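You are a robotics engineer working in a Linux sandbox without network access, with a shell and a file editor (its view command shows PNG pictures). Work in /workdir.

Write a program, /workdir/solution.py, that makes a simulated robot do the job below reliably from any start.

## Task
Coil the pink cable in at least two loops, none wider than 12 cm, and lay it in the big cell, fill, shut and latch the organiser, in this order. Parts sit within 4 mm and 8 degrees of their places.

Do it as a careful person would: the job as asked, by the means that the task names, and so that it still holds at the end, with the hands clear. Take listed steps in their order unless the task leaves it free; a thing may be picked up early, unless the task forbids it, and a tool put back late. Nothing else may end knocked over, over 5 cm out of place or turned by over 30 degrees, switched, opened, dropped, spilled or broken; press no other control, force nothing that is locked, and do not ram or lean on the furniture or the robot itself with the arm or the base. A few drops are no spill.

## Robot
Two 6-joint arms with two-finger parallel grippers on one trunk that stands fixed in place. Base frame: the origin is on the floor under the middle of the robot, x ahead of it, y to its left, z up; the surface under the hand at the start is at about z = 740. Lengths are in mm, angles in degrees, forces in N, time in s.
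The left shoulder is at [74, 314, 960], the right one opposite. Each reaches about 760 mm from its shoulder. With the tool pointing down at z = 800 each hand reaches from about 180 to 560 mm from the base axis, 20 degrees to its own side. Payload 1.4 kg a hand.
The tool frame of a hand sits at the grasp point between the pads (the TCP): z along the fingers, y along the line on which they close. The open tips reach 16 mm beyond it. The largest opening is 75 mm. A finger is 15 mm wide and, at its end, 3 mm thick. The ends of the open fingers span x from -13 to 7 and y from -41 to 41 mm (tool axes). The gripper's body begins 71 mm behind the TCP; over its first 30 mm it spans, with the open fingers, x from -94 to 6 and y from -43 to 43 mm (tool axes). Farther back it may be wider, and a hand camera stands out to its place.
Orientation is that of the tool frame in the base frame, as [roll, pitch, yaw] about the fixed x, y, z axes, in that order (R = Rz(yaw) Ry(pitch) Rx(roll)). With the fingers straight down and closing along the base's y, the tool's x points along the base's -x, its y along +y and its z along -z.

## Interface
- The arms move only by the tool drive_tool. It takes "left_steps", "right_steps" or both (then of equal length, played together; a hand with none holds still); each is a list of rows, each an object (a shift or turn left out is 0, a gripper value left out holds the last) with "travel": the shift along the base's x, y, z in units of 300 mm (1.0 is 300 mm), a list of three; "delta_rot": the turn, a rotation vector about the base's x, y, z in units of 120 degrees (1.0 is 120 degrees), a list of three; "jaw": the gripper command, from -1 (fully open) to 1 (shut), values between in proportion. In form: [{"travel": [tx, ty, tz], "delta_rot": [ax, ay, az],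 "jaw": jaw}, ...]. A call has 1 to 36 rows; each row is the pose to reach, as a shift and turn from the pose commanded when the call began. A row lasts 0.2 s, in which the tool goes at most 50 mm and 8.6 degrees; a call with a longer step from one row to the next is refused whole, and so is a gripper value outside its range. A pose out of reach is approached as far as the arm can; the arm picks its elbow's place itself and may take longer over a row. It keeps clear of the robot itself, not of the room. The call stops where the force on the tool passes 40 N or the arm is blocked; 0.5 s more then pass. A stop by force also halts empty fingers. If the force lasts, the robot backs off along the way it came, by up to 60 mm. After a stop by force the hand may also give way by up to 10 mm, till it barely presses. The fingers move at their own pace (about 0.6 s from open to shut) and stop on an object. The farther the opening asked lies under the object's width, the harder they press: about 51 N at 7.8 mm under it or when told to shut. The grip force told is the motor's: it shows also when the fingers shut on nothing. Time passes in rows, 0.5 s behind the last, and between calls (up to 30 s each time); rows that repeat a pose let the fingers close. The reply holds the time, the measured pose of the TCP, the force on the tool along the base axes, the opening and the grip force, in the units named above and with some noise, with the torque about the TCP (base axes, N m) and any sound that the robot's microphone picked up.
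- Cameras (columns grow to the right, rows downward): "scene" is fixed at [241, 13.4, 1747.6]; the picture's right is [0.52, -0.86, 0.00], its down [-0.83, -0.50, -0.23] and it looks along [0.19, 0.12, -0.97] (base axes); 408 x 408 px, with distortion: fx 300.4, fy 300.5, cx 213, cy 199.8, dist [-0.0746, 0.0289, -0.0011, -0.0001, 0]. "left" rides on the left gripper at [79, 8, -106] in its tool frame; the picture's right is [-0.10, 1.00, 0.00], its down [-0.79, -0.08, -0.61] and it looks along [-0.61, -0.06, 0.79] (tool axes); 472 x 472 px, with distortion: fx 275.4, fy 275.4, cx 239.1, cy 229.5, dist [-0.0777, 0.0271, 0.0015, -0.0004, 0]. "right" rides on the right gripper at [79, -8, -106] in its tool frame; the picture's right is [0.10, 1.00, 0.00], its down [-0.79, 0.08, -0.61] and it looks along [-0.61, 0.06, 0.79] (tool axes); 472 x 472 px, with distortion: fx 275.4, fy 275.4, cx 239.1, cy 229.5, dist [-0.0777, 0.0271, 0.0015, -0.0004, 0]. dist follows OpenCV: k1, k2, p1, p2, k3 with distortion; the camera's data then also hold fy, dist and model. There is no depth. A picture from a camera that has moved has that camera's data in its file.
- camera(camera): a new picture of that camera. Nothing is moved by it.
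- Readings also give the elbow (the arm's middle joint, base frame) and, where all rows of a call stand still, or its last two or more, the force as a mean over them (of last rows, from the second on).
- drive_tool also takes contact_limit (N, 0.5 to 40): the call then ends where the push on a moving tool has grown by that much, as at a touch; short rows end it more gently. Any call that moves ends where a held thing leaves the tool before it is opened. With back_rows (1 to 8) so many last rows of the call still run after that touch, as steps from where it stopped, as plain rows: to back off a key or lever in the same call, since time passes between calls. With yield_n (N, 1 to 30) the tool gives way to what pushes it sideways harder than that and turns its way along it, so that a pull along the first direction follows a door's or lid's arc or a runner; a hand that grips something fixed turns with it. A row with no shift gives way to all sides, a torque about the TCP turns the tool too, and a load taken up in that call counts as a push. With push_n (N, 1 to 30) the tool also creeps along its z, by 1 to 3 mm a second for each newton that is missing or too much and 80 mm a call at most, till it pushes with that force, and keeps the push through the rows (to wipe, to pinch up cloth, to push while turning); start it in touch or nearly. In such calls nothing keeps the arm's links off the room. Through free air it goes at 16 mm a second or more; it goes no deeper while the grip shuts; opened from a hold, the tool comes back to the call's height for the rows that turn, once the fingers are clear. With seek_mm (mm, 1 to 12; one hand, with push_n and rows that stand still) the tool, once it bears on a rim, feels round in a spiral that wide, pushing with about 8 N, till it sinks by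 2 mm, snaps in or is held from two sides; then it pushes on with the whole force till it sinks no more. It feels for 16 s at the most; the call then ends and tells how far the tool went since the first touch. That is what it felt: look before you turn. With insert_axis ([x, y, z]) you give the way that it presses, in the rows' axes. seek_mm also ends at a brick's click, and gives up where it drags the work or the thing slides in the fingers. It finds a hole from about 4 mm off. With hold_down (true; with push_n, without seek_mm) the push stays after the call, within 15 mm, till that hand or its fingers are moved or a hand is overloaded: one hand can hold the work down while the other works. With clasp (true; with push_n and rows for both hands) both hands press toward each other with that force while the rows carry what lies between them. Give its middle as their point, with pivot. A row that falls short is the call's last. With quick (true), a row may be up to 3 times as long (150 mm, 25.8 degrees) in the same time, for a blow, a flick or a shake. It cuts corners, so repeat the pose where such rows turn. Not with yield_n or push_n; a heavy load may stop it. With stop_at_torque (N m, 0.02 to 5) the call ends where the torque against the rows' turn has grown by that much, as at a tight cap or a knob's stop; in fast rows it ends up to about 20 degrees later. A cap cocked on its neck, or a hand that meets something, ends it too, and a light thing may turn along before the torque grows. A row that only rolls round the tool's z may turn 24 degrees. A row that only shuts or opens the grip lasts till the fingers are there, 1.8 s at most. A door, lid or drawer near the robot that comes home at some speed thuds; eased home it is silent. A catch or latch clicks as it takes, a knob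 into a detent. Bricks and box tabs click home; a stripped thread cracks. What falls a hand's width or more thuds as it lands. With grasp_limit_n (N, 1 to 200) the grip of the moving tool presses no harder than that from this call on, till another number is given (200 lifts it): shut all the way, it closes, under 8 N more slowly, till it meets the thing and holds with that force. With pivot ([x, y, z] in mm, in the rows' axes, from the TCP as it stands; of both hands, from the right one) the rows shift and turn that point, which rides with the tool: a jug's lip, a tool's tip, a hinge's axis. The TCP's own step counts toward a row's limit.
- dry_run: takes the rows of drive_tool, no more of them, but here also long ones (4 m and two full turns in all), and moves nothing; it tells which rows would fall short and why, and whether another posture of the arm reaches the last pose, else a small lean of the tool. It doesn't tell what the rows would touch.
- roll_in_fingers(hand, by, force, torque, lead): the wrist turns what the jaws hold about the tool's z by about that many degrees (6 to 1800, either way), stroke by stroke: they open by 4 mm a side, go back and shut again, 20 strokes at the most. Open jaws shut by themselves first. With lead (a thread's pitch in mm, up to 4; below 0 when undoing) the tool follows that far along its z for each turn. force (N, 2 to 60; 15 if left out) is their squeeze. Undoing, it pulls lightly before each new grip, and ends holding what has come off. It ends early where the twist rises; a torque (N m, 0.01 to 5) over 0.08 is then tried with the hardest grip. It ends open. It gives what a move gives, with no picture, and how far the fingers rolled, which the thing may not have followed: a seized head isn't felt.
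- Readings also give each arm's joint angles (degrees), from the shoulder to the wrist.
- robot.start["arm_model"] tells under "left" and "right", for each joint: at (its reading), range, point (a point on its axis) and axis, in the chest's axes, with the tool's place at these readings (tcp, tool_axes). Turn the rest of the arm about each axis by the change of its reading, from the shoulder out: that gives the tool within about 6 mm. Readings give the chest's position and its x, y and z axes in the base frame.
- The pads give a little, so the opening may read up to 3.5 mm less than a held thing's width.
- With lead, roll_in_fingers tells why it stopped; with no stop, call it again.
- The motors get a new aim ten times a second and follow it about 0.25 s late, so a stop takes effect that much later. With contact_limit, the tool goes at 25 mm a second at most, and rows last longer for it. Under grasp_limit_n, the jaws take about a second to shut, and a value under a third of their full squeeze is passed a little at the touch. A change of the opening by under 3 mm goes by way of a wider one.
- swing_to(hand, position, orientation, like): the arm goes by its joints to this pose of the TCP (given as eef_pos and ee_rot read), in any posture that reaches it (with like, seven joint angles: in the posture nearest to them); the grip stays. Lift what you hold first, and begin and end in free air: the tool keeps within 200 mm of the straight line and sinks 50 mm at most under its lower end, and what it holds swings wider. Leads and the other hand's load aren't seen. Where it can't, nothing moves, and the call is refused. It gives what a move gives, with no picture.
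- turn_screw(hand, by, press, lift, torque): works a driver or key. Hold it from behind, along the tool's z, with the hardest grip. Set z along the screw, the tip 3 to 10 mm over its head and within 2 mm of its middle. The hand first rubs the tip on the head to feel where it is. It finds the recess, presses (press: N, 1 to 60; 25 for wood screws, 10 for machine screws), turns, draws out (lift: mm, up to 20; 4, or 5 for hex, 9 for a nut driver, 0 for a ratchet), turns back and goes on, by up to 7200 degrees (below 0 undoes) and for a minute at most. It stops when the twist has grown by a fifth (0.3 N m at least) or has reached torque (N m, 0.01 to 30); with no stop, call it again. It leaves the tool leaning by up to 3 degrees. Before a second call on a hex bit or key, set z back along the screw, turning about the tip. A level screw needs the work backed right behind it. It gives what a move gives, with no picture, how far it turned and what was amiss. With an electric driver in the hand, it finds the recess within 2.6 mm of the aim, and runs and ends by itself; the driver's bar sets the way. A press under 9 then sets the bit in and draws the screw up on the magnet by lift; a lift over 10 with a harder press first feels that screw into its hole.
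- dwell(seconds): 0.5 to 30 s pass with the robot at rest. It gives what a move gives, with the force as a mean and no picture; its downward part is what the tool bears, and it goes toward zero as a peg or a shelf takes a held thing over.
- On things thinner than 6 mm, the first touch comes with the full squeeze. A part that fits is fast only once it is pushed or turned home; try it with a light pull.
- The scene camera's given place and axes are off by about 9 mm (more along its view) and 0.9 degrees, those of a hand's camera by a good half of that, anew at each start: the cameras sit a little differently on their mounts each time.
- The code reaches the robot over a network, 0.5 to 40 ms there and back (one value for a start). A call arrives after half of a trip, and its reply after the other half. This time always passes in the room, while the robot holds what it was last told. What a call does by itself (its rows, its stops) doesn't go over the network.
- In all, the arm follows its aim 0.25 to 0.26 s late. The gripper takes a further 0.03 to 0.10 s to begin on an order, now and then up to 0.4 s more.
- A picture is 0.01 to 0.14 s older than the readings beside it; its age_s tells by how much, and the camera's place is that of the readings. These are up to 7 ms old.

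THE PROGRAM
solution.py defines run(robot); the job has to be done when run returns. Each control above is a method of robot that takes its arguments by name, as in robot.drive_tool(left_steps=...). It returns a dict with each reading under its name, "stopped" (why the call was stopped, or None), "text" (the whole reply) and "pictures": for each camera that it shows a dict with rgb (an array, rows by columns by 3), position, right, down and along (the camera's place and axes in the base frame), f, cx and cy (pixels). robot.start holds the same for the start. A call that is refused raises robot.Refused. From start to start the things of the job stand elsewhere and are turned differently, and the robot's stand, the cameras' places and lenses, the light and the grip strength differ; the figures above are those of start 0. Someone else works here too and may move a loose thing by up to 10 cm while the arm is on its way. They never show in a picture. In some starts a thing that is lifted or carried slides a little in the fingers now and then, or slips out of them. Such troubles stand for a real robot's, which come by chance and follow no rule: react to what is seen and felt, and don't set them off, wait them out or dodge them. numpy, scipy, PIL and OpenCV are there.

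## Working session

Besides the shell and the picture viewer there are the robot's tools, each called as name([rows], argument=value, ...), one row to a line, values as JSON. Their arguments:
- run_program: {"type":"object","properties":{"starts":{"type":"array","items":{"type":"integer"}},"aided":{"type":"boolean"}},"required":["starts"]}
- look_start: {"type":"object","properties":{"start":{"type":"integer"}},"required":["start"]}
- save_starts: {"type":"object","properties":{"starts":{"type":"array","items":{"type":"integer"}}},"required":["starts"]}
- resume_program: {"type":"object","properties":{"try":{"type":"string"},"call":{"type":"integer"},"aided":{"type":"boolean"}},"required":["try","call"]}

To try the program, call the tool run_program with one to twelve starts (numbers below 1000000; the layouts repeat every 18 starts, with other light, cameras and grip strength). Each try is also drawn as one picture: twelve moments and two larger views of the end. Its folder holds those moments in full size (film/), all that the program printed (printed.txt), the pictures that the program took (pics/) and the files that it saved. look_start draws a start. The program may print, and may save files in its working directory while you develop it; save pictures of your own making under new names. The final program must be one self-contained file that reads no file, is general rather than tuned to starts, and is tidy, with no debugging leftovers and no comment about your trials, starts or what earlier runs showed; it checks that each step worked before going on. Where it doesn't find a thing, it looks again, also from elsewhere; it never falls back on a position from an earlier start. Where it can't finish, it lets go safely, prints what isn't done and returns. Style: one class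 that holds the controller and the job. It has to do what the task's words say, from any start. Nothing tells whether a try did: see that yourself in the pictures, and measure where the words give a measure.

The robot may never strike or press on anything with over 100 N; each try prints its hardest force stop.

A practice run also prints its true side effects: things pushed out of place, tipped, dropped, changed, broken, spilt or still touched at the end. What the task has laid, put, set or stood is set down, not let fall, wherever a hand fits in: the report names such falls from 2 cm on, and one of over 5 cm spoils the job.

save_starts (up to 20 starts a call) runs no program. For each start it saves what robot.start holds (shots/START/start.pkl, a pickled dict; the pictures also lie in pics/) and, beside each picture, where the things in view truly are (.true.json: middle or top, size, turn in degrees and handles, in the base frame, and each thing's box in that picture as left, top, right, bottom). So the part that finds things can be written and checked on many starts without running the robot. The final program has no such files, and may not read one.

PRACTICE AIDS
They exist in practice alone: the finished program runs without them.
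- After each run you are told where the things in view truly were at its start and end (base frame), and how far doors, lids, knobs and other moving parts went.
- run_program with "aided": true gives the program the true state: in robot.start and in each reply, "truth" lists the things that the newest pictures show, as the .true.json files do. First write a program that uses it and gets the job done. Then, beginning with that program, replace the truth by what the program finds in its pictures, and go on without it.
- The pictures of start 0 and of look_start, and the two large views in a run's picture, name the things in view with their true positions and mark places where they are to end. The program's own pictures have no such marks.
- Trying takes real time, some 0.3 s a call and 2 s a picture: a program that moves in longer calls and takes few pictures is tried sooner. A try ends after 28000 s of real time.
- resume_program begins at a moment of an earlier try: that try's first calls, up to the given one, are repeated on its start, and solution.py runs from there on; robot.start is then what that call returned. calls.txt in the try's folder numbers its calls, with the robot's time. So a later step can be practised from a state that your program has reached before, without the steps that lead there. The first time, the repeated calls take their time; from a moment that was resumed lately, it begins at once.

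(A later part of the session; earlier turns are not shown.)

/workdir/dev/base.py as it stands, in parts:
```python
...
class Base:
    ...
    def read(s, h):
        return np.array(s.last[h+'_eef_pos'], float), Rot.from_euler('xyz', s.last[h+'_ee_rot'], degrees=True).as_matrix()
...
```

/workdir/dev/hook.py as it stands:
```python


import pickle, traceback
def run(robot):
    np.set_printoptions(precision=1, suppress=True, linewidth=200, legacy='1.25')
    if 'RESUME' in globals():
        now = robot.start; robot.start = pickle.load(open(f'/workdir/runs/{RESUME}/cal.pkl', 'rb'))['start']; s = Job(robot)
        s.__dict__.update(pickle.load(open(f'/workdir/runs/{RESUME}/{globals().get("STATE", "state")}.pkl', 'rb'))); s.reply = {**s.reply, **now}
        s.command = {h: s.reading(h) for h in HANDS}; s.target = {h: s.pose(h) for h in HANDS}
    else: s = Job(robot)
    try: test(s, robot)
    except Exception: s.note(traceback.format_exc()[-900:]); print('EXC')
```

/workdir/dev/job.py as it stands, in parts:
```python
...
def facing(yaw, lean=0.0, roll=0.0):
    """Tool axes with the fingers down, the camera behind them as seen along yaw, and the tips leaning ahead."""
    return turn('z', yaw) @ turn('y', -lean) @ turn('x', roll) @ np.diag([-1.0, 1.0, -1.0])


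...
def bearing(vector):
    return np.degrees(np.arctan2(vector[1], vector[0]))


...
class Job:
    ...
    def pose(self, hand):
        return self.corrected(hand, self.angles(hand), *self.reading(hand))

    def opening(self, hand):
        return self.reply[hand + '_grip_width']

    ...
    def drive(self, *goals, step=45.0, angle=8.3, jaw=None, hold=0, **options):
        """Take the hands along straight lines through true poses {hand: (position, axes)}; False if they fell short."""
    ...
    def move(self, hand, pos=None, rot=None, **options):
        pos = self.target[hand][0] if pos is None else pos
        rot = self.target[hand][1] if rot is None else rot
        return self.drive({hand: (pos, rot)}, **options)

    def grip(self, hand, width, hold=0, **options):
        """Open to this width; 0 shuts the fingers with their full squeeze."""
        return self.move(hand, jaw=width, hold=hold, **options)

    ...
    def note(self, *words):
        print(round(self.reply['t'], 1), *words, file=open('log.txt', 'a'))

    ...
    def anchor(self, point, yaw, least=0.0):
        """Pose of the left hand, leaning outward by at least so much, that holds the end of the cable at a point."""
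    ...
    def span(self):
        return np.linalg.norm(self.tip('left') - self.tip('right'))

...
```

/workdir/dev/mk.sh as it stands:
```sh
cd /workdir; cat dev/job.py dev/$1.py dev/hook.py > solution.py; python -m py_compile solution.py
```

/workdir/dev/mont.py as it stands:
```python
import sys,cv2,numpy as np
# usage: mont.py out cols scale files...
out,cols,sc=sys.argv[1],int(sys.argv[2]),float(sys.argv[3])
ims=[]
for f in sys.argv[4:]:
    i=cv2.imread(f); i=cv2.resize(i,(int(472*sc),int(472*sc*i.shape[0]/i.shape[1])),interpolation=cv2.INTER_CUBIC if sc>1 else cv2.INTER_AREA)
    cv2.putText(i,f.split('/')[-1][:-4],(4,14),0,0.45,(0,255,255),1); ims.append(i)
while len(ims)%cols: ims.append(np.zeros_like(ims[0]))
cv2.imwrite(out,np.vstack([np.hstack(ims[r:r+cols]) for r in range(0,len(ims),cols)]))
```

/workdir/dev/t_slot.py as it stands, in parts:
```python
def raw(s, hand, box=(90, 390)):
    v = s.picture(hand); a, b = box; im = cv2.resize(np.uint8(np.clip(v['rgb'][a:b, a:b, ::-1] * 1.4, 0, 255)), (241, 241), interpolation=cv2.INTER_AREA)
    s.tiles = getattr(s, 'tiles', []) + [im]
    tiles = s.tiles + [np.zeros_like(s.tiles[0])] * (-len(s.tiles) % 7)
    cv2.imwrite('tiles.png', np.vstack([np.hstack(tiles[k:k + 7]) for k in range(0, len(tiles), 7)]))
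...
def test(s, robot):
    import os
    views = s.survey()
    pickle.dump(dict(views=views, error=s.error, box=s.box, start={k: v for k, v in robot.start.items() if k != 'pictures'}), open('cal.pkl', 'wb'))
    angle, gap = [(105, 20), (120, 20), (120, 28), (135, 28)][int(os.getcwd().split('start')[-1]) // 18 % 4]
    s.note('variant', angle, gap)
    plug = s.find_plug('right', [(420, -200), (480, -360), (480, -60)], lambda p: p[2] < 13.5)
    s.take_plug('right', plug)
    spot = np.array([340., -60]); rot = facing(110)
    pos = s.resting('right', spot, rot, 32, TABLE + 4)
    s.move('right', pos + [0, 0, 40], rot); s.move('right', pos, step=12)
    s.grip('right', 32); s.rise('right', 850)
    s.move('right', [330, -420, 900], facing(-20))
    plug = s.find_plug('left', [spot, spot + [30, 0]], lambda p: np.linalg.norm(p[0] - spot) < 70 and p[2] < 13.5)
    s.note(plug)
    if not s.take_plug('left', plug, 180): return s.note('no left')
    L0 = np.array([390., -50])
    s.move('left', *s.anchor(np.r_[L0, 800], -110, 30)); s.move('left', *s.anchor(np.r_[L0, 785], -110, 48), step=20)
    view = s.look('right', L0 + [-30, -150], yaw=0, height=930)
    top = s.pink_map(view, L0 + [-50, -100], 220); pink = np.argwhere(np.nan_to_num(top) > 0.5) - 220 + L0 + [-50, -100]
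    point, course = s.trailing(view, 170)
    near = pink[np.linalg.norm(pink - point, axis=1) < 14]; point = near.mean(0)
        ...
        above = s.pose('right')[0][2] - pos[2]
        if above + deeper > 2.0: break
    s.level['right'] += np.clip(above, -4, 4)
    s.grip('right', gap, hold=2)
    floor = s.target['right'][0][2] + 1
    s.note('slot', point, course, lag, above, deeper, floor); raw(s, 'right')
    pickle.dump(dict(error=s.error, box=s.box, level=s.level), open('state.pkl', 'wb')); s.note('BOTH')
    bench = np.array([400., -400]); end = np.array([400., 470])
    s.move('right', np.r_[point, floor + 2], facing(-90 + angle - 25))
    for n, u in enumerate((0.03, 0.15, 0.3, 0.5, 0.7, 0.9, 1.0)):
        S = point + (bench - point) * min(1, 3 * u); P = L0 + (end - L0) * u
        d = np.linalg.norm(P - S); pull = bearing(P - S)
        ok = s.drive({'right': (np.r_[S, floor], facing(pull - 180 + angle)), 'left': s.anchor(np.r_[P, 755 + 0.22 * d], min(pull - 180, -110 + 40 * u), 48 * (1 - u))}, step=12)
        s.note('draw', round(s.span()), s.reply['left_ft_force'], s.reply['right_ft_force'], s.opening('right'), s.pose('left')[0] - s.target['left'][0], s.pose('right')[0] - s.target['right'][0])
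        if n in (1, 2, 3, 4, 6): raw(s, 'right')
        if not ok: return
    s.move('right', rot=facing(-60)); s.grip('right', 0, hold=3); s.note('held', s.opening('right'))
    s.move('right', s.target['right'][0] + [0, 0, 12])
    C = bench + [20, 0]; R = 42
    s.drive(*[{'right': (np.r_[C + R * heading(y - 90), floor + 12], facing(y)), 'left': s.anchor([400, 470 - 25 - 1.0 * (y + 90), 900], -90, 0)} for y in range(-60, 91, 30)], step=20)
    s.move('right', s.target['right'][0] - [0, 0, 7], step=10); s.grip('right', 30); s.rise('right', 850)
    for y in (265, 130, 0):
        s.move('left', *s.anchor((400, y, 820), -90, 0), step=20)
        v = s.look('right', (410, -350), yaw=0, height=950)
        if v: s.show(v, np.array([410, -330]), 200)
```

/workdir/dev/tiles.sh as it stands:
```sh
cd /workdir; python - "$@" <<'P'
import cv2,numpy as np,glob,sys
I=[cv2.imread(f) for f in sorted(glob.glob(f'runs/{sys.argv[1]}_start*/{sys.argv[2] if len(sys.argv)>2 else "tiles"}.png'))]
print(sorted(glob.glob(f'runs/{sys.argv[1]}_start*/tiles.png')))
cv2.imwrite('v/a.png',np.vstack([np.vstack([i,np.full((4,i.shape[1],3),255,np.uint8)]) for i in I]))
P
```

run_program(starts=[13,31,49,67], aided=true)

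```text
start 13: the program ran to its end; ended at 92 s after 67 calls; force stops 0; side effects: guest lead c is still touched; guest lead is still touched; guest lead c does not stay where it was left; picture: runs/034_start13/film.png
truly, at the start (base frame, mm): pink cable middle [277.0, -136.0, 742.0]; big cell top [363.0, 90.0, 742.0], turned -100.0 degrees; guest cable organiser middle [366.0, 123.0, 753.0], turned -100.0 degrees; strapped white cable middle [410.0, 183.0, 752.0], turned -100.0 degrees; strapped white cable middle [439.0, 411.0, 750.0], turned 117.0 degrees; small pink plug middle [364.0, -117.0, 743.0], turned -127.0 degrees; wide pink plug middle [401.0, -70.0, 744.0], turned -127.0 degrees; organiser lid middle [497.0, 101.0, 751.0], turned to 188.4 degrees (shut 0.0, open 200.0)
truly, at the end (base frame, mm): pink cable middle [329.0, -138.0, 754.0]; big cell top [363.0, 90.0, 742.0], turned -100.0 degrees; guest cable organiser middle [366.0, 123.0, 753.0], turned -100.0 degrees; strapped white cable middle [410.0, 183.0, 752.0], turned -100.0 degrees; strapped white cable middle [439.0, 411.0, 750.0], turned 117.0 degrees; small pink plug middle [384.0, -27.0, 830.0], turned -12.0 degrees; wide pink plug middle [401.0, -70.0, 744.0], turned -127.0 degrees; organiser lid middle [497.0, 101.0, 751.0], turned to 188.4 degrees (shut 0.0, open 200.0); right organiser latch middle [560.0, 33.0, 743.0], turned to 88.0 degrees (shut 0.0, open 110.0); leaflet middle [719.0, 193.0, 873.0], turned -75.0 degrees
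truly, parts that move: organiser lid turns from 0 (shut) to 200 (open) degrees: 188.4 at the start, 188.4 to 188.4 on the way, 188.4 at the end; left organiser latch turns from 0 (shut) to 110 (open) degrees: 88 at the start, 88 to 88 on the way, 88 at the end; right organiser latch turns from 0 (shut) to 110 (open) degrees: 88 at the start, 88 to 88 on the way, 88 at the end

start 31: the program ran to its end; ended at 64 s after 48 calls; force stops 0; side effects: none; picture: runs/034_start31/film.png
truly, at the start (base frame, mm): pink cable middle [277.0, -136.0, 742.0]; big cell top [363.0, 90.0, 742.0], turned -100.0 degrees; guest cable organiser middle [366.0, 123.0, 753.0], turned -100.0 degrees; strapped white cable middle [410.0, 183.0, 752.0], turned -100.0 degrees; strapped white cable middle [439.0, 411.0, 750.0], turned 117.0 degrees; small pink plug middle [364.0, -117.0, 743.0], turned -127.0 degrees; wide pink plug middle [401.0, -70.0, 744.0], turned -127.0 degrees; organiser lid middle [497.0, 101.0, 751.0], turned to 188.4 degrees (shut 0.0, open 200.0); leaflet middle [719.0, 193.0, 873.0], turned -75.0 degrees
truly, at the end (base frame, mm): pink cable middle [288.0, -132.0, 742.0]; big cell top [363.0, 90.0, 742.0], turned -100.0 degrees; guest cable organiser middle [366.0, 123.0, 753.0], turned -100.0 degrees; strapped white cable middle [410.0, 183.0, 752.0], turned -100.0 degrees; strapped white cable middle [439.0, 411.0, 750.0], turned 117.0 degrees; small pink plug middle [363.0, -67.0, 743.0], turned -60.0 degrees; wide pink plug middle [401.0, -70.0, 744.0], turned -127.0 degrees; organiser lid middle [497.0, 101.0, 751.0], turned to 188.4 degrees (shut 0.0, open 200.0); left organiser latch middle [578.0, 143.0, 743.0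], turned to 88.0 degrees (shut 0.0, open 110.0)
truly, parts that move: organiser lid turns from 0 (shut) to 200 (open) degrees: 188.4 at the start, 188.4 to 188.4 on the way, 188.4 at the end; right organiser latch turns from 0 (shut) to 110 (open) degrees: 88 at the start, 88 to 88 on the way, 88 at the end; left organiser latch turns from 0 (shut) to 110 (open) degrees: 88 at the start, 88 to 88 on the way, 88 at the end
EXC

start 49: the program ran to its end; ended at 89 s after 66 calls; force stops 0; side effects: guest lead c is still touched; guest lead is still touched; picture: runs/034_start49/film.png
truly, at the start (base frame, mm): pink cable middle [277.0, -136.0, 742.0]; big cell top [363.0, 90.0, 742.0], turned -100.0 degrees; guest cable organiser middle [366.0, 123.0, 753.0], turned -100.0 degrees; strapped white cable middle [410.0, 183.0, 752.0], turned -100.0 degrees; strapped white cable middle [439.0, 411.0, 750.0], turned 117.0 degrees; small pink plug middle [364.0, -117.0, 743.0], turned -127.0 degrees; wide pink plug middle [401.0, -70.0, 744.0], turned -127.0 degrees; organiser lid middle [497.0, 101.0, 751.0], turned to 188.4 degrees (shut 0.0, open 200.0)
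truly, at the end (base frame, mm): pink cable middle [325.0, -140.0, 754.0]; big cell top [363.0, 90.0, 742.0], turned -100.0 degrees; guest cable organiser middle [366.0, 123.0, 753.0], turned -100.0 degrees; strapped white cable middle [410.0, 183.0, 752.0], turned -100.0 degrees; strapped white cable middle [439.0, 411.0, 750.0], turned 117.0 degrees; small pink plug middle [376.0, -38.0, 830.0], turned -12.0 degrees; wide pink plug middle [401.0, -70.0, 744.0], turned -127.0 degrees; organiser lid middle [497.0, 101.0, 751.0], turned to 188.4 degrees (shut 0.0, open 200.0); leaflet middle [719.0, 193.0, 873.0], turned -75.0 degrees
truly, parts that move: organiser lid turns from 0 (shut) to 200 (open) degrees: 188.4 at the start, 188.4 to 188.4 on the way, 188.4 at the end; right organiser latch turns from 0 (shut) to 110 (open) degrees: 88 at the start, 88 to 88 on the way, 88 at the end; left organiser latch turns from 0 (shut) to 110 (open) degrees: 88 at the start, 88 to 88 on the way, 88 at the end

start 67: the program ran to its end; ended at 88 s after 65 calls; force stops 0; side effects: guest lead c is still touched; guest lead is still touched; picture: runs/034_start67/film.png
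truly, at the start (base frame, mm): pink cable middle [277.0, -136.0, 742.0]; big cell top [362.0, 90.0, 742.0], turned -100.0 degrees; guest cable organiser middle [366.0, 123.0, 753.0], turned -100.0 degrees; strapped white cable middle [410.0, 183.0, 752.0], turned -100.0 degrees; strapped white cable middle [439.0, 412.0, 750.0], turned 117.0 degrees; small pink plug middle [364.0, -117.0, 743.0], turned -127.0 degrees; wide pink plug middle [401.0, -70.0, 744.0], turned -127.0 degrees; organiser lid middle [497.0, 101.0, 751.0], turned to 188.4 degrees (shut 0.0, open 200.0)
truly, at the end (base frame, mm): pink cable middle [330.0, -138.0, 754.0]; big cell top [362.0, 90.0, 742.0], turned -100.0 degrees; guest cable organiser middle [366.0, 123.0, 753.0], turned -100.0 degrees; strapped white cable middle [410.0, 183.0, 752.0], turned -100.0 degrees; strapped white cable middle [439.0, 412.0, 750.0], turned 117.0 degrees; small pink plug middle [381.0, -22.0, 827.0], turned -10.0 degrees; wide pink plug middle [401.0, -70.0, 744.0], turned -127.0 degrees; organiser lid middle [497.0, 101.0, 751.0], turned to 188.4 degrees (shut 0.0, open 200.0); leaflet middle [719.0, 193.0, 873.0], turned -75.0 degrees
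truly, parts that move: organiser lid turns from 0 (shut) to 200 (open) degrees: 188.4 at the start, 188.4 to 188.4 on the way, 188.4 at the end; right organiser latch turns from 0 (shut) to 110 (open) degrees: 88 at the start, 88 to 88 on the way, 88 at the end; left organiser latch turns from 0 (shut) to 110 (open) degrees: 88 at the start, 88 to 88 on the way, 88 at the end
```

```bash
cd /workdir && sh dev/tiles.sh 034; for f in runs/034*/log.txt; do echo $f; tail -n +12 $f | cut -c1-200 | grep -v '^ '; done
```

```text
['runs/034_start13/tiles.png', 'runs/034_start49/tiles.png', 'runs/034_start67/tiles.png']
runs/034_start13/log.txt
86.5 BOTH
90.4 draw 205 [1.1, -2.0, -0.9] [-1.3, 1.1, 3.2] 19.4 [-0.5 -1.9 -4.1] [-4.9  3.9  6.6]
92.2 short: 61 ["left joints allow a turn about the tool's z of: [60.0, -180.0]", "right joints allow a turn about the tool's z of: [140.0, -100.0]"]
92.2 draw 234 [0.9, -14.4, -7.3] [-1.1, 12.8, 5.1] 20.5 [0. 0. 0.] [0. 0. 0.]
runs/034_start31/log.txt
TypeError: cannot unpack non-iterable NoneType object

runs/034_start49/log.txt
83.3 BOTH
86.8 draw 205 [1.0, -2.8, -1.3] [-0.1, 1.2, 6.2] 27.0 [-1.4 -5.9 -0.8] [-8.5  3.   7.6]
88.5 short: 66 ["left joints allow a turn about the tool's z of: [60.0, -180.0]", "right joints allow a turn about the tool's z of: [150.0, -90.0]"]
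88.5 draw 224 [1.4, -16.7, -8.1] [0.9, 13.7, 6.4] 28.4 [0. 0. 0.] [0. 0. 0.]
runs/034_start67/log.txt
81.8 BOTH
85.7 draw 205 [0.4, -0.6, -1.2] [-0.8, 2.4, 8.3] 27.5 [-1.9 -6.6 -3.4] [-14.    1.7   8.1]
87.6 short: 61 ["left joints allow a turn about the tool's z of: [60.0, -180.0]", "right joints allow a turn about the tool's z of: [170.0, -70.0]"]
87.6 draw 236 [0.0, -10.5, -5.2] [-1.0, 12.4, 7.6] 28.2 [0. 0. 0.] [0. 0. 0.]
```

View /workdir/v/a.png

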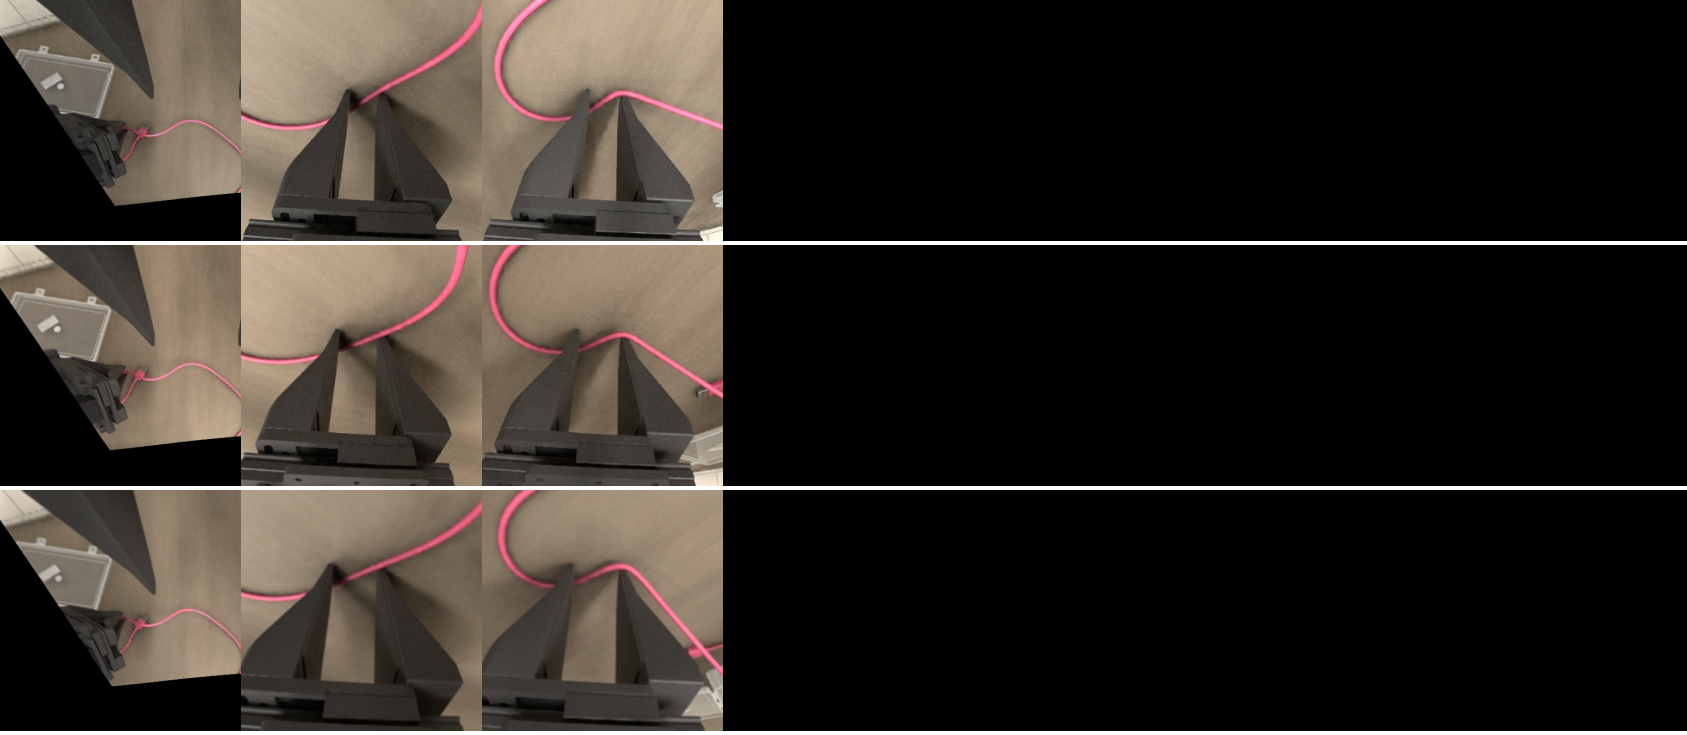

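```bash
cd /workdir
python - <<'P'
t=open('dev/t_slot.py').read()
t=t.replace("angle, gap = [(105, 20), (120, 20), (120, 28), (135, 28)]","low, angle, gap, adv = [(25, 95, 8, 14), (25, 110, 8, 20), (60, 140, 20, 14), (30, 85, 8, 11)]").replace("s.note('variant', angle, gap)","s.note('variant', low, angle, gap, adv)")
t=t.replace("[spot, spot + [30, 0]], lambda p: np.linalg.norm(p[0] - spot) < 70 and p[2] < 13.5","[spot, spot + [30, 0], spot + [0, -40], spot + [-30, 20]], lambda p: np.linalg.norm(p[0] - spot) < 70 and p[2] < 14")
t=t.replace("spot = np.array([340., -60])","spot = np.array([320., -60])")
a=t.index("    s.move('right', np.r_[point, floor + 2]"); b=t.index("    s.move('right', rot=facing(-60))")
t=t[:a]+'''    us = np.linspace(0, 1, 400)
    Ss = point + (bench - point) * np.minimum(1, 3 * us)[:, None]; Ps = L0 + (end - L0) * us[:, None]
    ds = np.linalg.norm(Ps - Ss, axis=1)
    def pair(d, beta):
        k = min(np.searchsorted(ds, d), 399); S, P, u = Ss[k], Ps[k], us[k]; pull = bearing(P - S)
        return {'right': (np.r_[S, floor + 2], facing(pull - 180 + beta)), 'left': s.anchor(np.r_[P, 755 + 0.2 * ds[k]], min(pull - 180, -110 + 40 * u), 48 * (1 - u))}
    s.drive(pair(ds[0] + 15, low))
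    marks = np.arange(ds[0] + 15, 862, adv)
    for n in range(0, len(marks), 2):
        goals = [g for d in marks[n:n + 2] for g in (pair(d, angle), pair(d, angle), pair(d + 0.5 * adv, low), pair(d + adv, low))]
        ok = s.drive(*goals, quick=True, angle=24)
        if n % 6 == 0 or not ok: s.note('draw', round(s.span()), s.reply['left_ft_force'], s.reply['right_ft_force'], s.opening('right'), s.pose('right')[0] - s.target['right'][0])
        if n % 12 == 6: raw(s, 'right')
        if not ok: return
'''+t[b:]
t=t.replace("s.move('right', rot=facing(-60)); s.grip('right', 0, hold=3)","s.grip('right', 0, hold=3)")
open('dev/t_slot.py','w').write(t)
P
sh dev/mk.sh t_slot; rm v/a.png
```

```text
(no output)
```

run_program(starts=[13,31,49,67], aided=true)

```text
start 13: the program ran to its end; ended at 200 s after 109 calls; force stops 0; side effects: guest lead c is still touched; picture: runs/035_start13/film.png
truly, at the start (base frame, mm): pink cable middle [277.0, -136.0, 742.0]; big cell top [363.0, 90.0, 742.0], turned -100.0 degrees; guest cable organiser middle [366.0, 123.0, 753.0], turned -100.0 degrees; strapped white cable middle [410.0, 183.0, 752.0], turned -100.0 degrees; strapped white cable middle [439.0, 411.0, 750.0], turned 117.0 degrees; small pink plug middle [364.0, -117.0, 743.0], turned -127.0 degrees; wide pink plug middle [401.0, -70.0, 744.0], turned -127.0 degrees; organiser lid middle [497.0, 101.0, 751.0], turned to 188.4 degrees (shut 0.0, open 200.0)
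truly, at the end (base frame, mm): pink cable middle [385.0, -159.0, 757.0]; big cell top [363.0, 90.0, 742.0], turned -100.0 degrees; guest cable organiser middle [366.0, 123.0, 753.0], turned -100.0 degrees; strapped white cable middle [410.0, 183.0, 752.0], turned -100.0 degrees; strapped white cable middle [439.0, 411.0, 750.0], turned 117.0 degrees; small pink plug middle [405.0, 5.0, 822.0], turned 0.0 degrees; organiser lid middle [497.0, 101.0, 751.0], turned to 188.4 degrees (shut 0.0, open 200.0); wide pink plug middle [503.0, -374.0, 744.0], turned -29.0 degrees; leaflet middle [719.0, 193.0, 873.0], turned -75.0 degrees
truly, parts that move: organiser lid turns from 0 (shut) to 200 (open) degrees: 188.4 at the start, 188.4 to 188.4 on the way, 188.4 at the end; right organiser latch turns from 0 (shut) to 110 (open) degrees: 88 at the start, 88 to 88 on the way, 88 at the end; left organiser latch turns from 0 (shut) to 110 (open) degrees: 88 at the start, 88 to 88 on the way, 88 at the end

start 31: the program ran to its end; ended at 64 s after 50 calls; force stops 0; side effects: none; picture: runs/035_start31/film.png
truly, at the start (base frame, mm): pink cable middle [277.0, -136.0, 742.0]; big cell top [363.0, 90.0, 742.0], turned -100.0 degrees; guest cable organiser middle [366.0, 123.0, 753.0], turned -100.0 degrees; strapped white cable middle [410.0, 183.0, 752.0], turned -100.0 degrees; strapped white cable middle [439.0, 411.0, 750.0], turned 117.0 degrees; small pink plug middle [364.0, -117.0, 743.0], turned -127.0 degrees; wide pink plug middle [401.0, -70.0, 744.0], turned -127.0 degrees; organiser lid middle [497.0, 101.0, 751.0], turned to 188.4 degrees (shut 0.0, open 200.0); leaflet middle [719.0, 193.0, 873.0], turned -75.0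 degrees
truly, at the end (base frame, mm): pink cable middle [289.0, -132.0, 742.0]; big cell top [363.0, 90.0, 742.0], turned -100.0 degrees; guest cable organiser middle [366.0, 123.0, 753.0], turned -100.0 degrees; strapped white cable middle [410.0, 183.0, 752.0], turned -100.0 degrees; strapped white cable middle [439.0, 411.0, 750.0], turned 117.0 degrees; small pink plug middle [387.0, -85.0, 743.0], turned -88.0 degrees; wide pink plug middle [401.0, -70.0, 744.0], turned -127.0 degrees; organiser lid middle [497.0, 101.0, 751.0], turned to 188.4 degrees (shut 0.0, open 200.0)
truly, parts that move: organiser lid turns from 0 (shut) to 200 (open) degrees: 188.4 at the start, 188.4 to 188.4 on the way, 188.4 at the end; right organiser latch turns from 0 (shut) to 110 (open) degrees: 88 at the start, 88 to 88 on the way, 88 at the end; left organiser latch turns from 0 (shut) to 110 (open) degrees: 88 at the start, 88 to 88 on the way, 88 at the end
EXC

start 49: the program ran to its end; ended at 218 s after 108 calls; force stops 0; side effects: guest lead c is still touched; picture: runs/035_start49/film.png
truly, at the start (base frame, mm): pink cable middle [277.0, -136.0, 742.0]; big cell top [363.0, 90.0, 742.0], turned -100.0 degrees; guest cable organiser middle [366.0, 123.0, 753.0], turned -100.0 degrees; strapped white cable middle [410.0, 183.0, 752.0], turned -100.0 degrees; strapped white cable middle [439.0, 411.0, 750.0], turned 117.0 degrees; small pink plug middle [364.0, -117.0, 743.0], turned -127.0 degrees; wide pink plug middle [401.0, -70.0, 744.0], turned -127.0 degrees; organiser lid middle [497.0, 101.0, 751.0], turned to 188.4 degrees (shut 0.0, open 200.0)
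truly, at the end (base frame, mm): pink cable middle [381.0, -179.0, 754.0]; big cell top [363.0, 90.0, 742.0], turned -100.0 degrees; guest cable organiser middle [366.0, 123.0, 753.0], turned -100.0 degrees; strapped white cable middle [410.0, 183.0, 752.0], turned -100.0 degrees; strapped white cable middle [439.0, 411.0, 750.0], turned 117.0 degrees; small pink plug middle [407.0, 5.0, 824.0], turned -1.0 degrees; organiser lid middle [497.0, 101.0, 751.0], turned to 188.4 degrees (shut 0.0, open 200.0); wide pink plug middle [501.0, -354.0, 748.0], turned -37.0 degrees; leaflet middle [719.0, 193.0, 873.0], turned -75.0 degrees
truly, parts that move: organiser lid turns from 0 (shut) to 200 (open) degrees: 188.4 at the start, 188.4 to 188.4 on the way, 188.4 at the end; right organiser latch turns from 0 (shut) to 110 (open) degrees: 88 at the start, 88 to 88 on the way, 88 at the end; left organiser latch turns from 0 (shut) to 110 (open) degrees: 88 at the start, 88 to 88 on the way, 88 at the end

start 67: the program ran to its end; ended at 220 s after 114 calls; force stops 0; side effects: guest lead c is still touched; picture: runs/035_start67/film.png
truly, at the start (base frame, mm): pink cable middle [277.0, -136.0, 742.0]; big cell top [362.0, 90.0, 742.0], turned -100.0 degrees; guest cable organiser middle [366.0, 123.0, 753.0], turned -100.0 degrees; strapped white cable middle [410.0, 183.0, 752.0], turned -100.0 degrees; strapped white cable middle [439.0, 412.0, 750.0], turned 117.0 degrees; small pink plug middle [364.0, -117.0, 743.0], turned -127.0 degrees; wide pink plug middle [401.0, -70.0, 744.0], turned -127.0 degrees; organiser lid middle [497.0, 101.0, 751.0], turned to 188.4 degrees (shut 0.0, open 200.0)
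truly, at the end (base frame, mm): pink cable middle [393.0, -153.0, 761.0]; big cell top [362.0, 90.0, 742.0], turned -100.0 degrees; guest cable organiser middle [366.0, 123.0, 753.0], turned -100.0 degrees; strapped white cable middle [410.0, 183.0, 752.0], turned -100.0 degrees; strapped white cable middle [439.0, 412.0, 750.0], turned 117.0 degrees; small pink plug middle [408.0, 4.0, 823.0], turned 0.0 degrees; organiser lid middle [497.0, 101.0, 751.0], turned to 188.4 degrees (shut 0.0, open 200.0); wide pink plug middle [505.0, -372.0, 744.0], turned -39.0 degrees; leaflet middle [719.0, 193.0, 873.0], turned -75.0 degrees
truly, parts that move: organiser lid turns from 0 (shut) to 200 (open) degrees: 188.4 at the start, 188.4 to 188.4 on the way, 188.4 at the end; left organiser latch turns from 0 (shut) to 110 (open) degrees: 88 at the start, 88 to 88 on the way, 88 at the end; right organiser latch turns from 0 (shut) to 110 (open) degrees: 88 at the start, 88 to 88 on the way, 88 at the end
```

```bash
cd /workdir && sh dev/tiles.sh 035; for f in runs/035*/log.txt; do echo $f; tail -n +12 $f | cut -c1-160 | grep -v '^ '; done
```

```text
['runs/035_start13/tiles.png', 'runs/035_start49/tiles.png', 'runs/035_start67/tiles.png']
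runs/035_start13/log.txt
84.8 BOTH
89.4 draw 214 [0.5, -1.8, -1.6] [-0.6, 2.4, 0.2] 7.6 [5.7 7.7 4.4]
100.8 draw 295 [-0.8, 0.1, -0.6] [1.8, 0.9, 1.5] 7.6 [6.6 8.4 4.6]
112.2 draw 357 [0.7, -3.8, -1.9] [2.5, 4.0, 0.9] 7.6 [ 2.7 19.5  4.6]
123.5 draw 444 [0.8, -3.4, -3.0] [0.3, 3.4, 1.7] 7.6 [ 1.5 17.8  4.5]
134.9 draw 543 [0.1, -2.1, -2.0] [1.6, 0.5, 3.1] 7.6 [ 3.  11.4  4.2]
146.2 draw 636 [-1.2, 0.3, -1.8] [1.9, 1.1, 2.8] 7.6 [2.9 8.9 4.2]
157.5 draw 735 [-1.4, 0.3, -1.8] [2.1, -0.2, 1.5] 7.6 [ 3.7 -0.4  4. ]
168.9 draw 821 [-2.3, -0.5, -1.6] [0.3, -1.4, 1.9] 7.6 [ 3.2 -0.4  3.8]
178.7 draw 880 [-2.4, -1.2, -0.8] [1.9, 1.0, 3.6] 7.6 [4.2 6.4 4.1]
180.2 held 3.4
runs/035_start31/log.txt
TypeError: cannot unpack non-iterable NoneType object

runs/035_start49/log.txt
83.2 BOTH
89.2 draw 216 [1.6, -1.0, -1.8] [1.2, 1.9, 2.4] 19.1 [2.5 5.9 3.9]
102.8 draw 281 [1.7, -2.3, -1.2] [1.3, 3.1, 1.7] 19.1 [ 4.6 16.2  4.5]
116.5 draw 346 [1.0, -5.2, -1.9] [0.3, 4.4, 1.4] 19.4 [ 0.9 24.9  4.9]
130.2 draw 430 [1.7, -5.4, -2.5] [0.7, 4.1, 1.9] 19.4 [-0.5 24.4  6.5]
143.9 draw 545 [0.5, -2.2, -1.8] [0.8, 2.0, 0.4] 19.1 [ 1.7 10.1  3.7]
157.6 draw 634 [0.1, -2.9, -1.6] [1.9, 1.5, 1.6] 19.1 [3.7 9.2 3.4]
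171.3 draw 724 [-1.1, -0.9, -0.4] [1.7, 1.3, 3.7] 19.1 [4.3 7.1 3.5]
185.0 draw 808 [-2.9, -1.7, -0.7] [0.1, 0.9, 0.1] 19.1 [2.6 7.8 3.7]
196.7 draw 876 [-0.5, -1.1, -0.5] [0.7, 1.3, 1.2] 19.4 [2.3 6.  4.5]
198.2 held 1.7
runs/035_start67/log.txt
81.7 BOTH
86.2 draw 210 [0.4, -2.6, -2.1] [0.9, 0.9, 2.2] 7.3 [1.7 3.8 4.4]
97.5 draw 273 [-0.1, -1.5, -1.9] [0.8, 0.9, 2.5] 7.3 [5.5 6.5 4.3]
108.9 draw 317 [0.9, -4.3, -2.1] [0.7, 2.8, 2.8] 7.3 [ 3.7 17.9  4.6]
120.1 draw 367 [0.9, -5.9, -1.7] [1.8, 4.7, 2.4] 7.3 [ 0.2 26.4  4.8]
131.4 draw 432 [1.1, -4.8, -1.2] [0.2, 5.4, 1.0] 7.5 [-0.6 27.7  4.8]
142.6 draw 517 [1.0, -3.5, -1.0] [1.3, 2.5, 3.0] 7.3 [ 1.1 19.   4.5]
153.9 draw 591 [0.4, -3.0, -1.3] [1.0, 2.0, 2.2] 7.3 [ 2.2 14.5  4.2]
165.1 draw 681 [-0.5, -1.4, -1.2] [1.1, -0.7, 3.3] 7.0 [2.9 2.2 3.7]
176.4 draw 741 [-1.4, -1.2, -0.4] [1.5, 1.0, 3.1] 7.3 [4.1 5.9 3.8]
187.7 draw 808 [-1.8, 0.4, -0.7] [1.0, 2.4, 3.0] 7.0 [ 2.6 10.3  3.9]
199.0 draw 881 [-2.9, -1.8, -0.4] [1.5, 0.5, 2.4] 7.0 [4.6 5.2 3.8]
200.3 held 3.5
```

View /workdir/v/a.png

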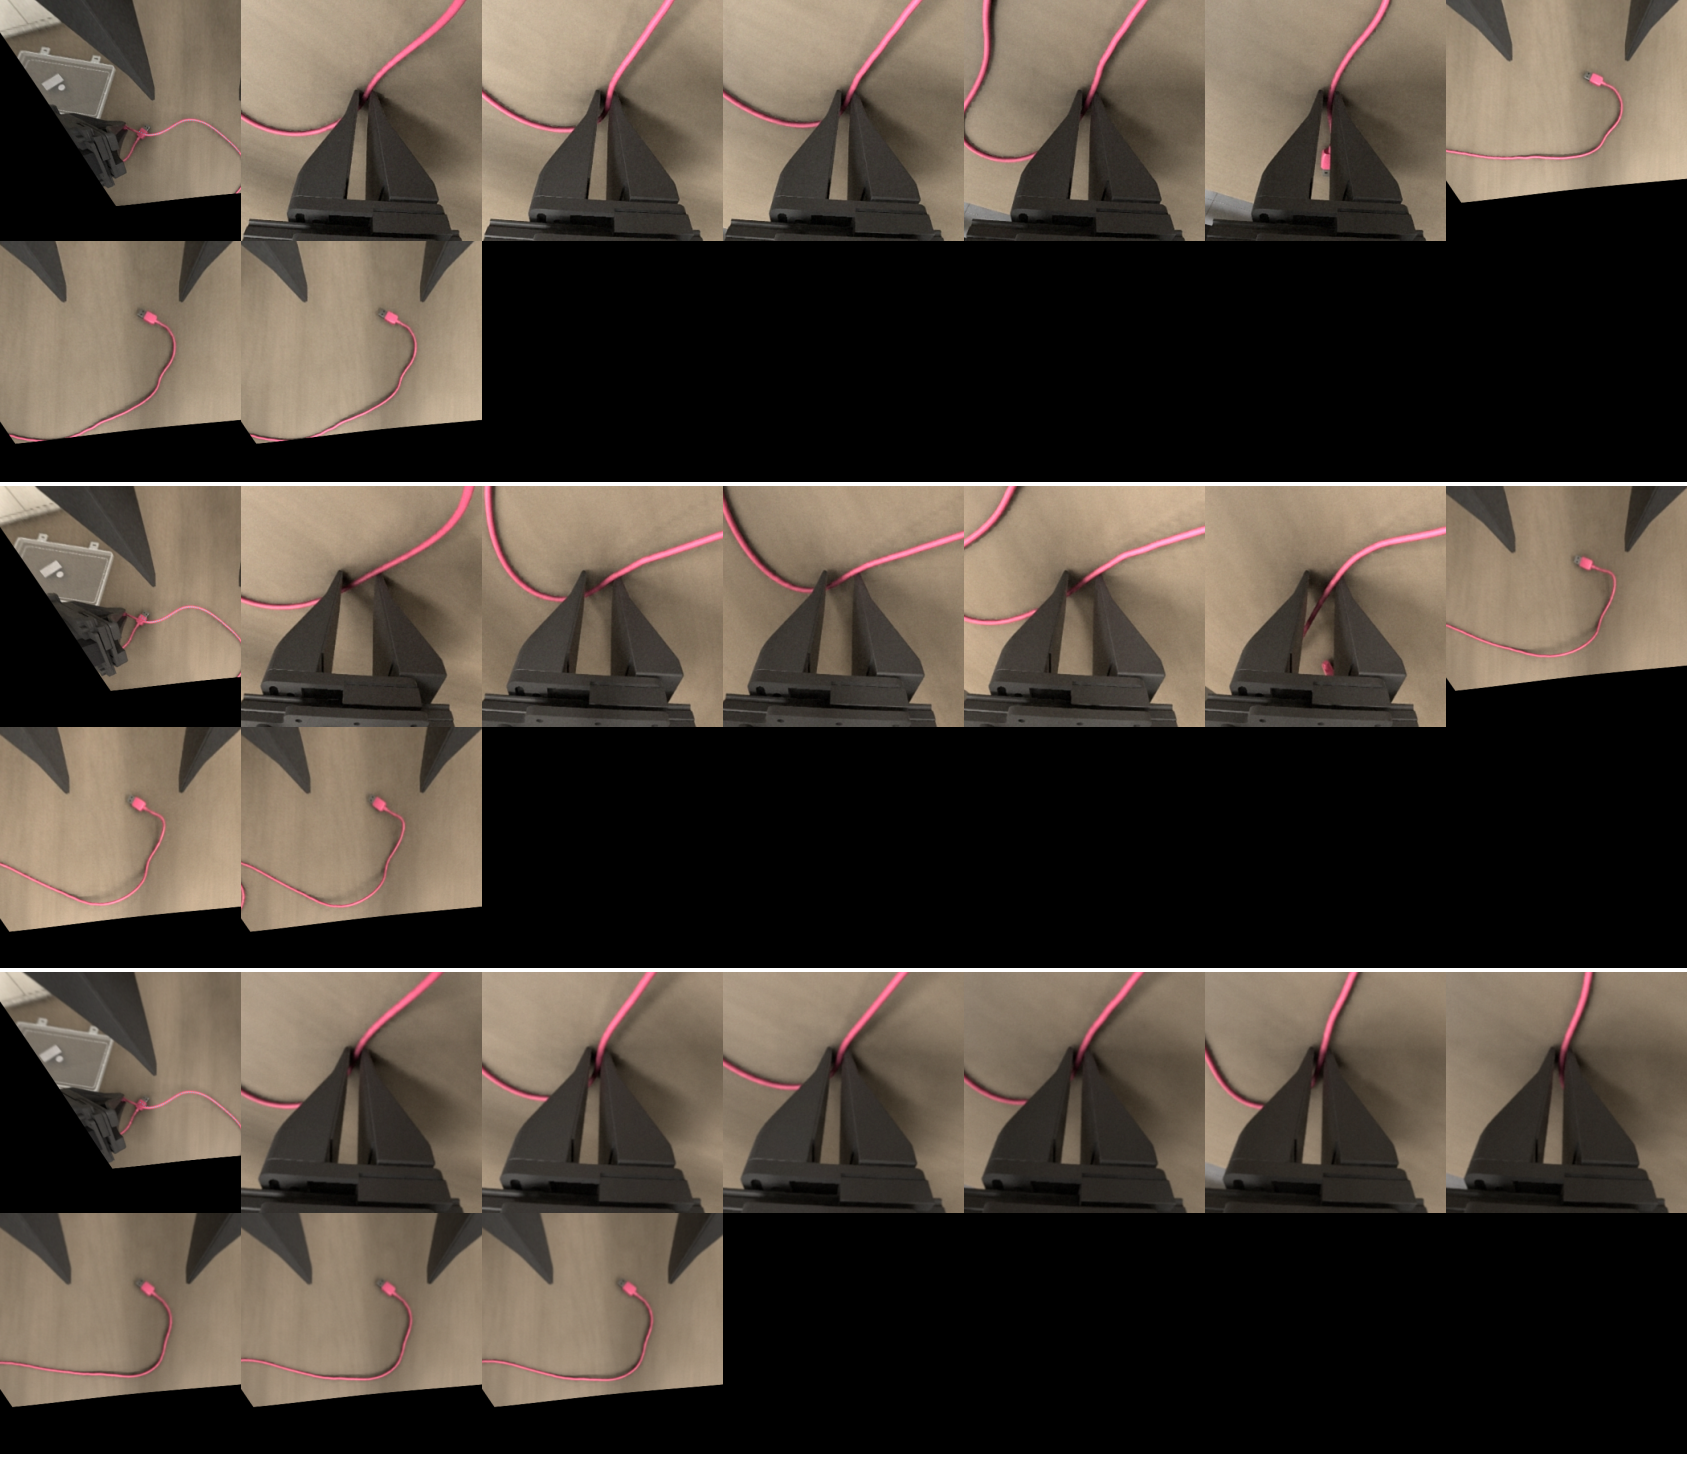

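```bash
cd /workdir
ls runs/035_start13/film | tail -3; python dev/mont.py v/a.png 3 1.2 $(for s in 13 49 67; do ls runs/035_start$s/film/* | tail -1; done)
```

```text
09_150s.png
10_173s.png
11_200s.png
```

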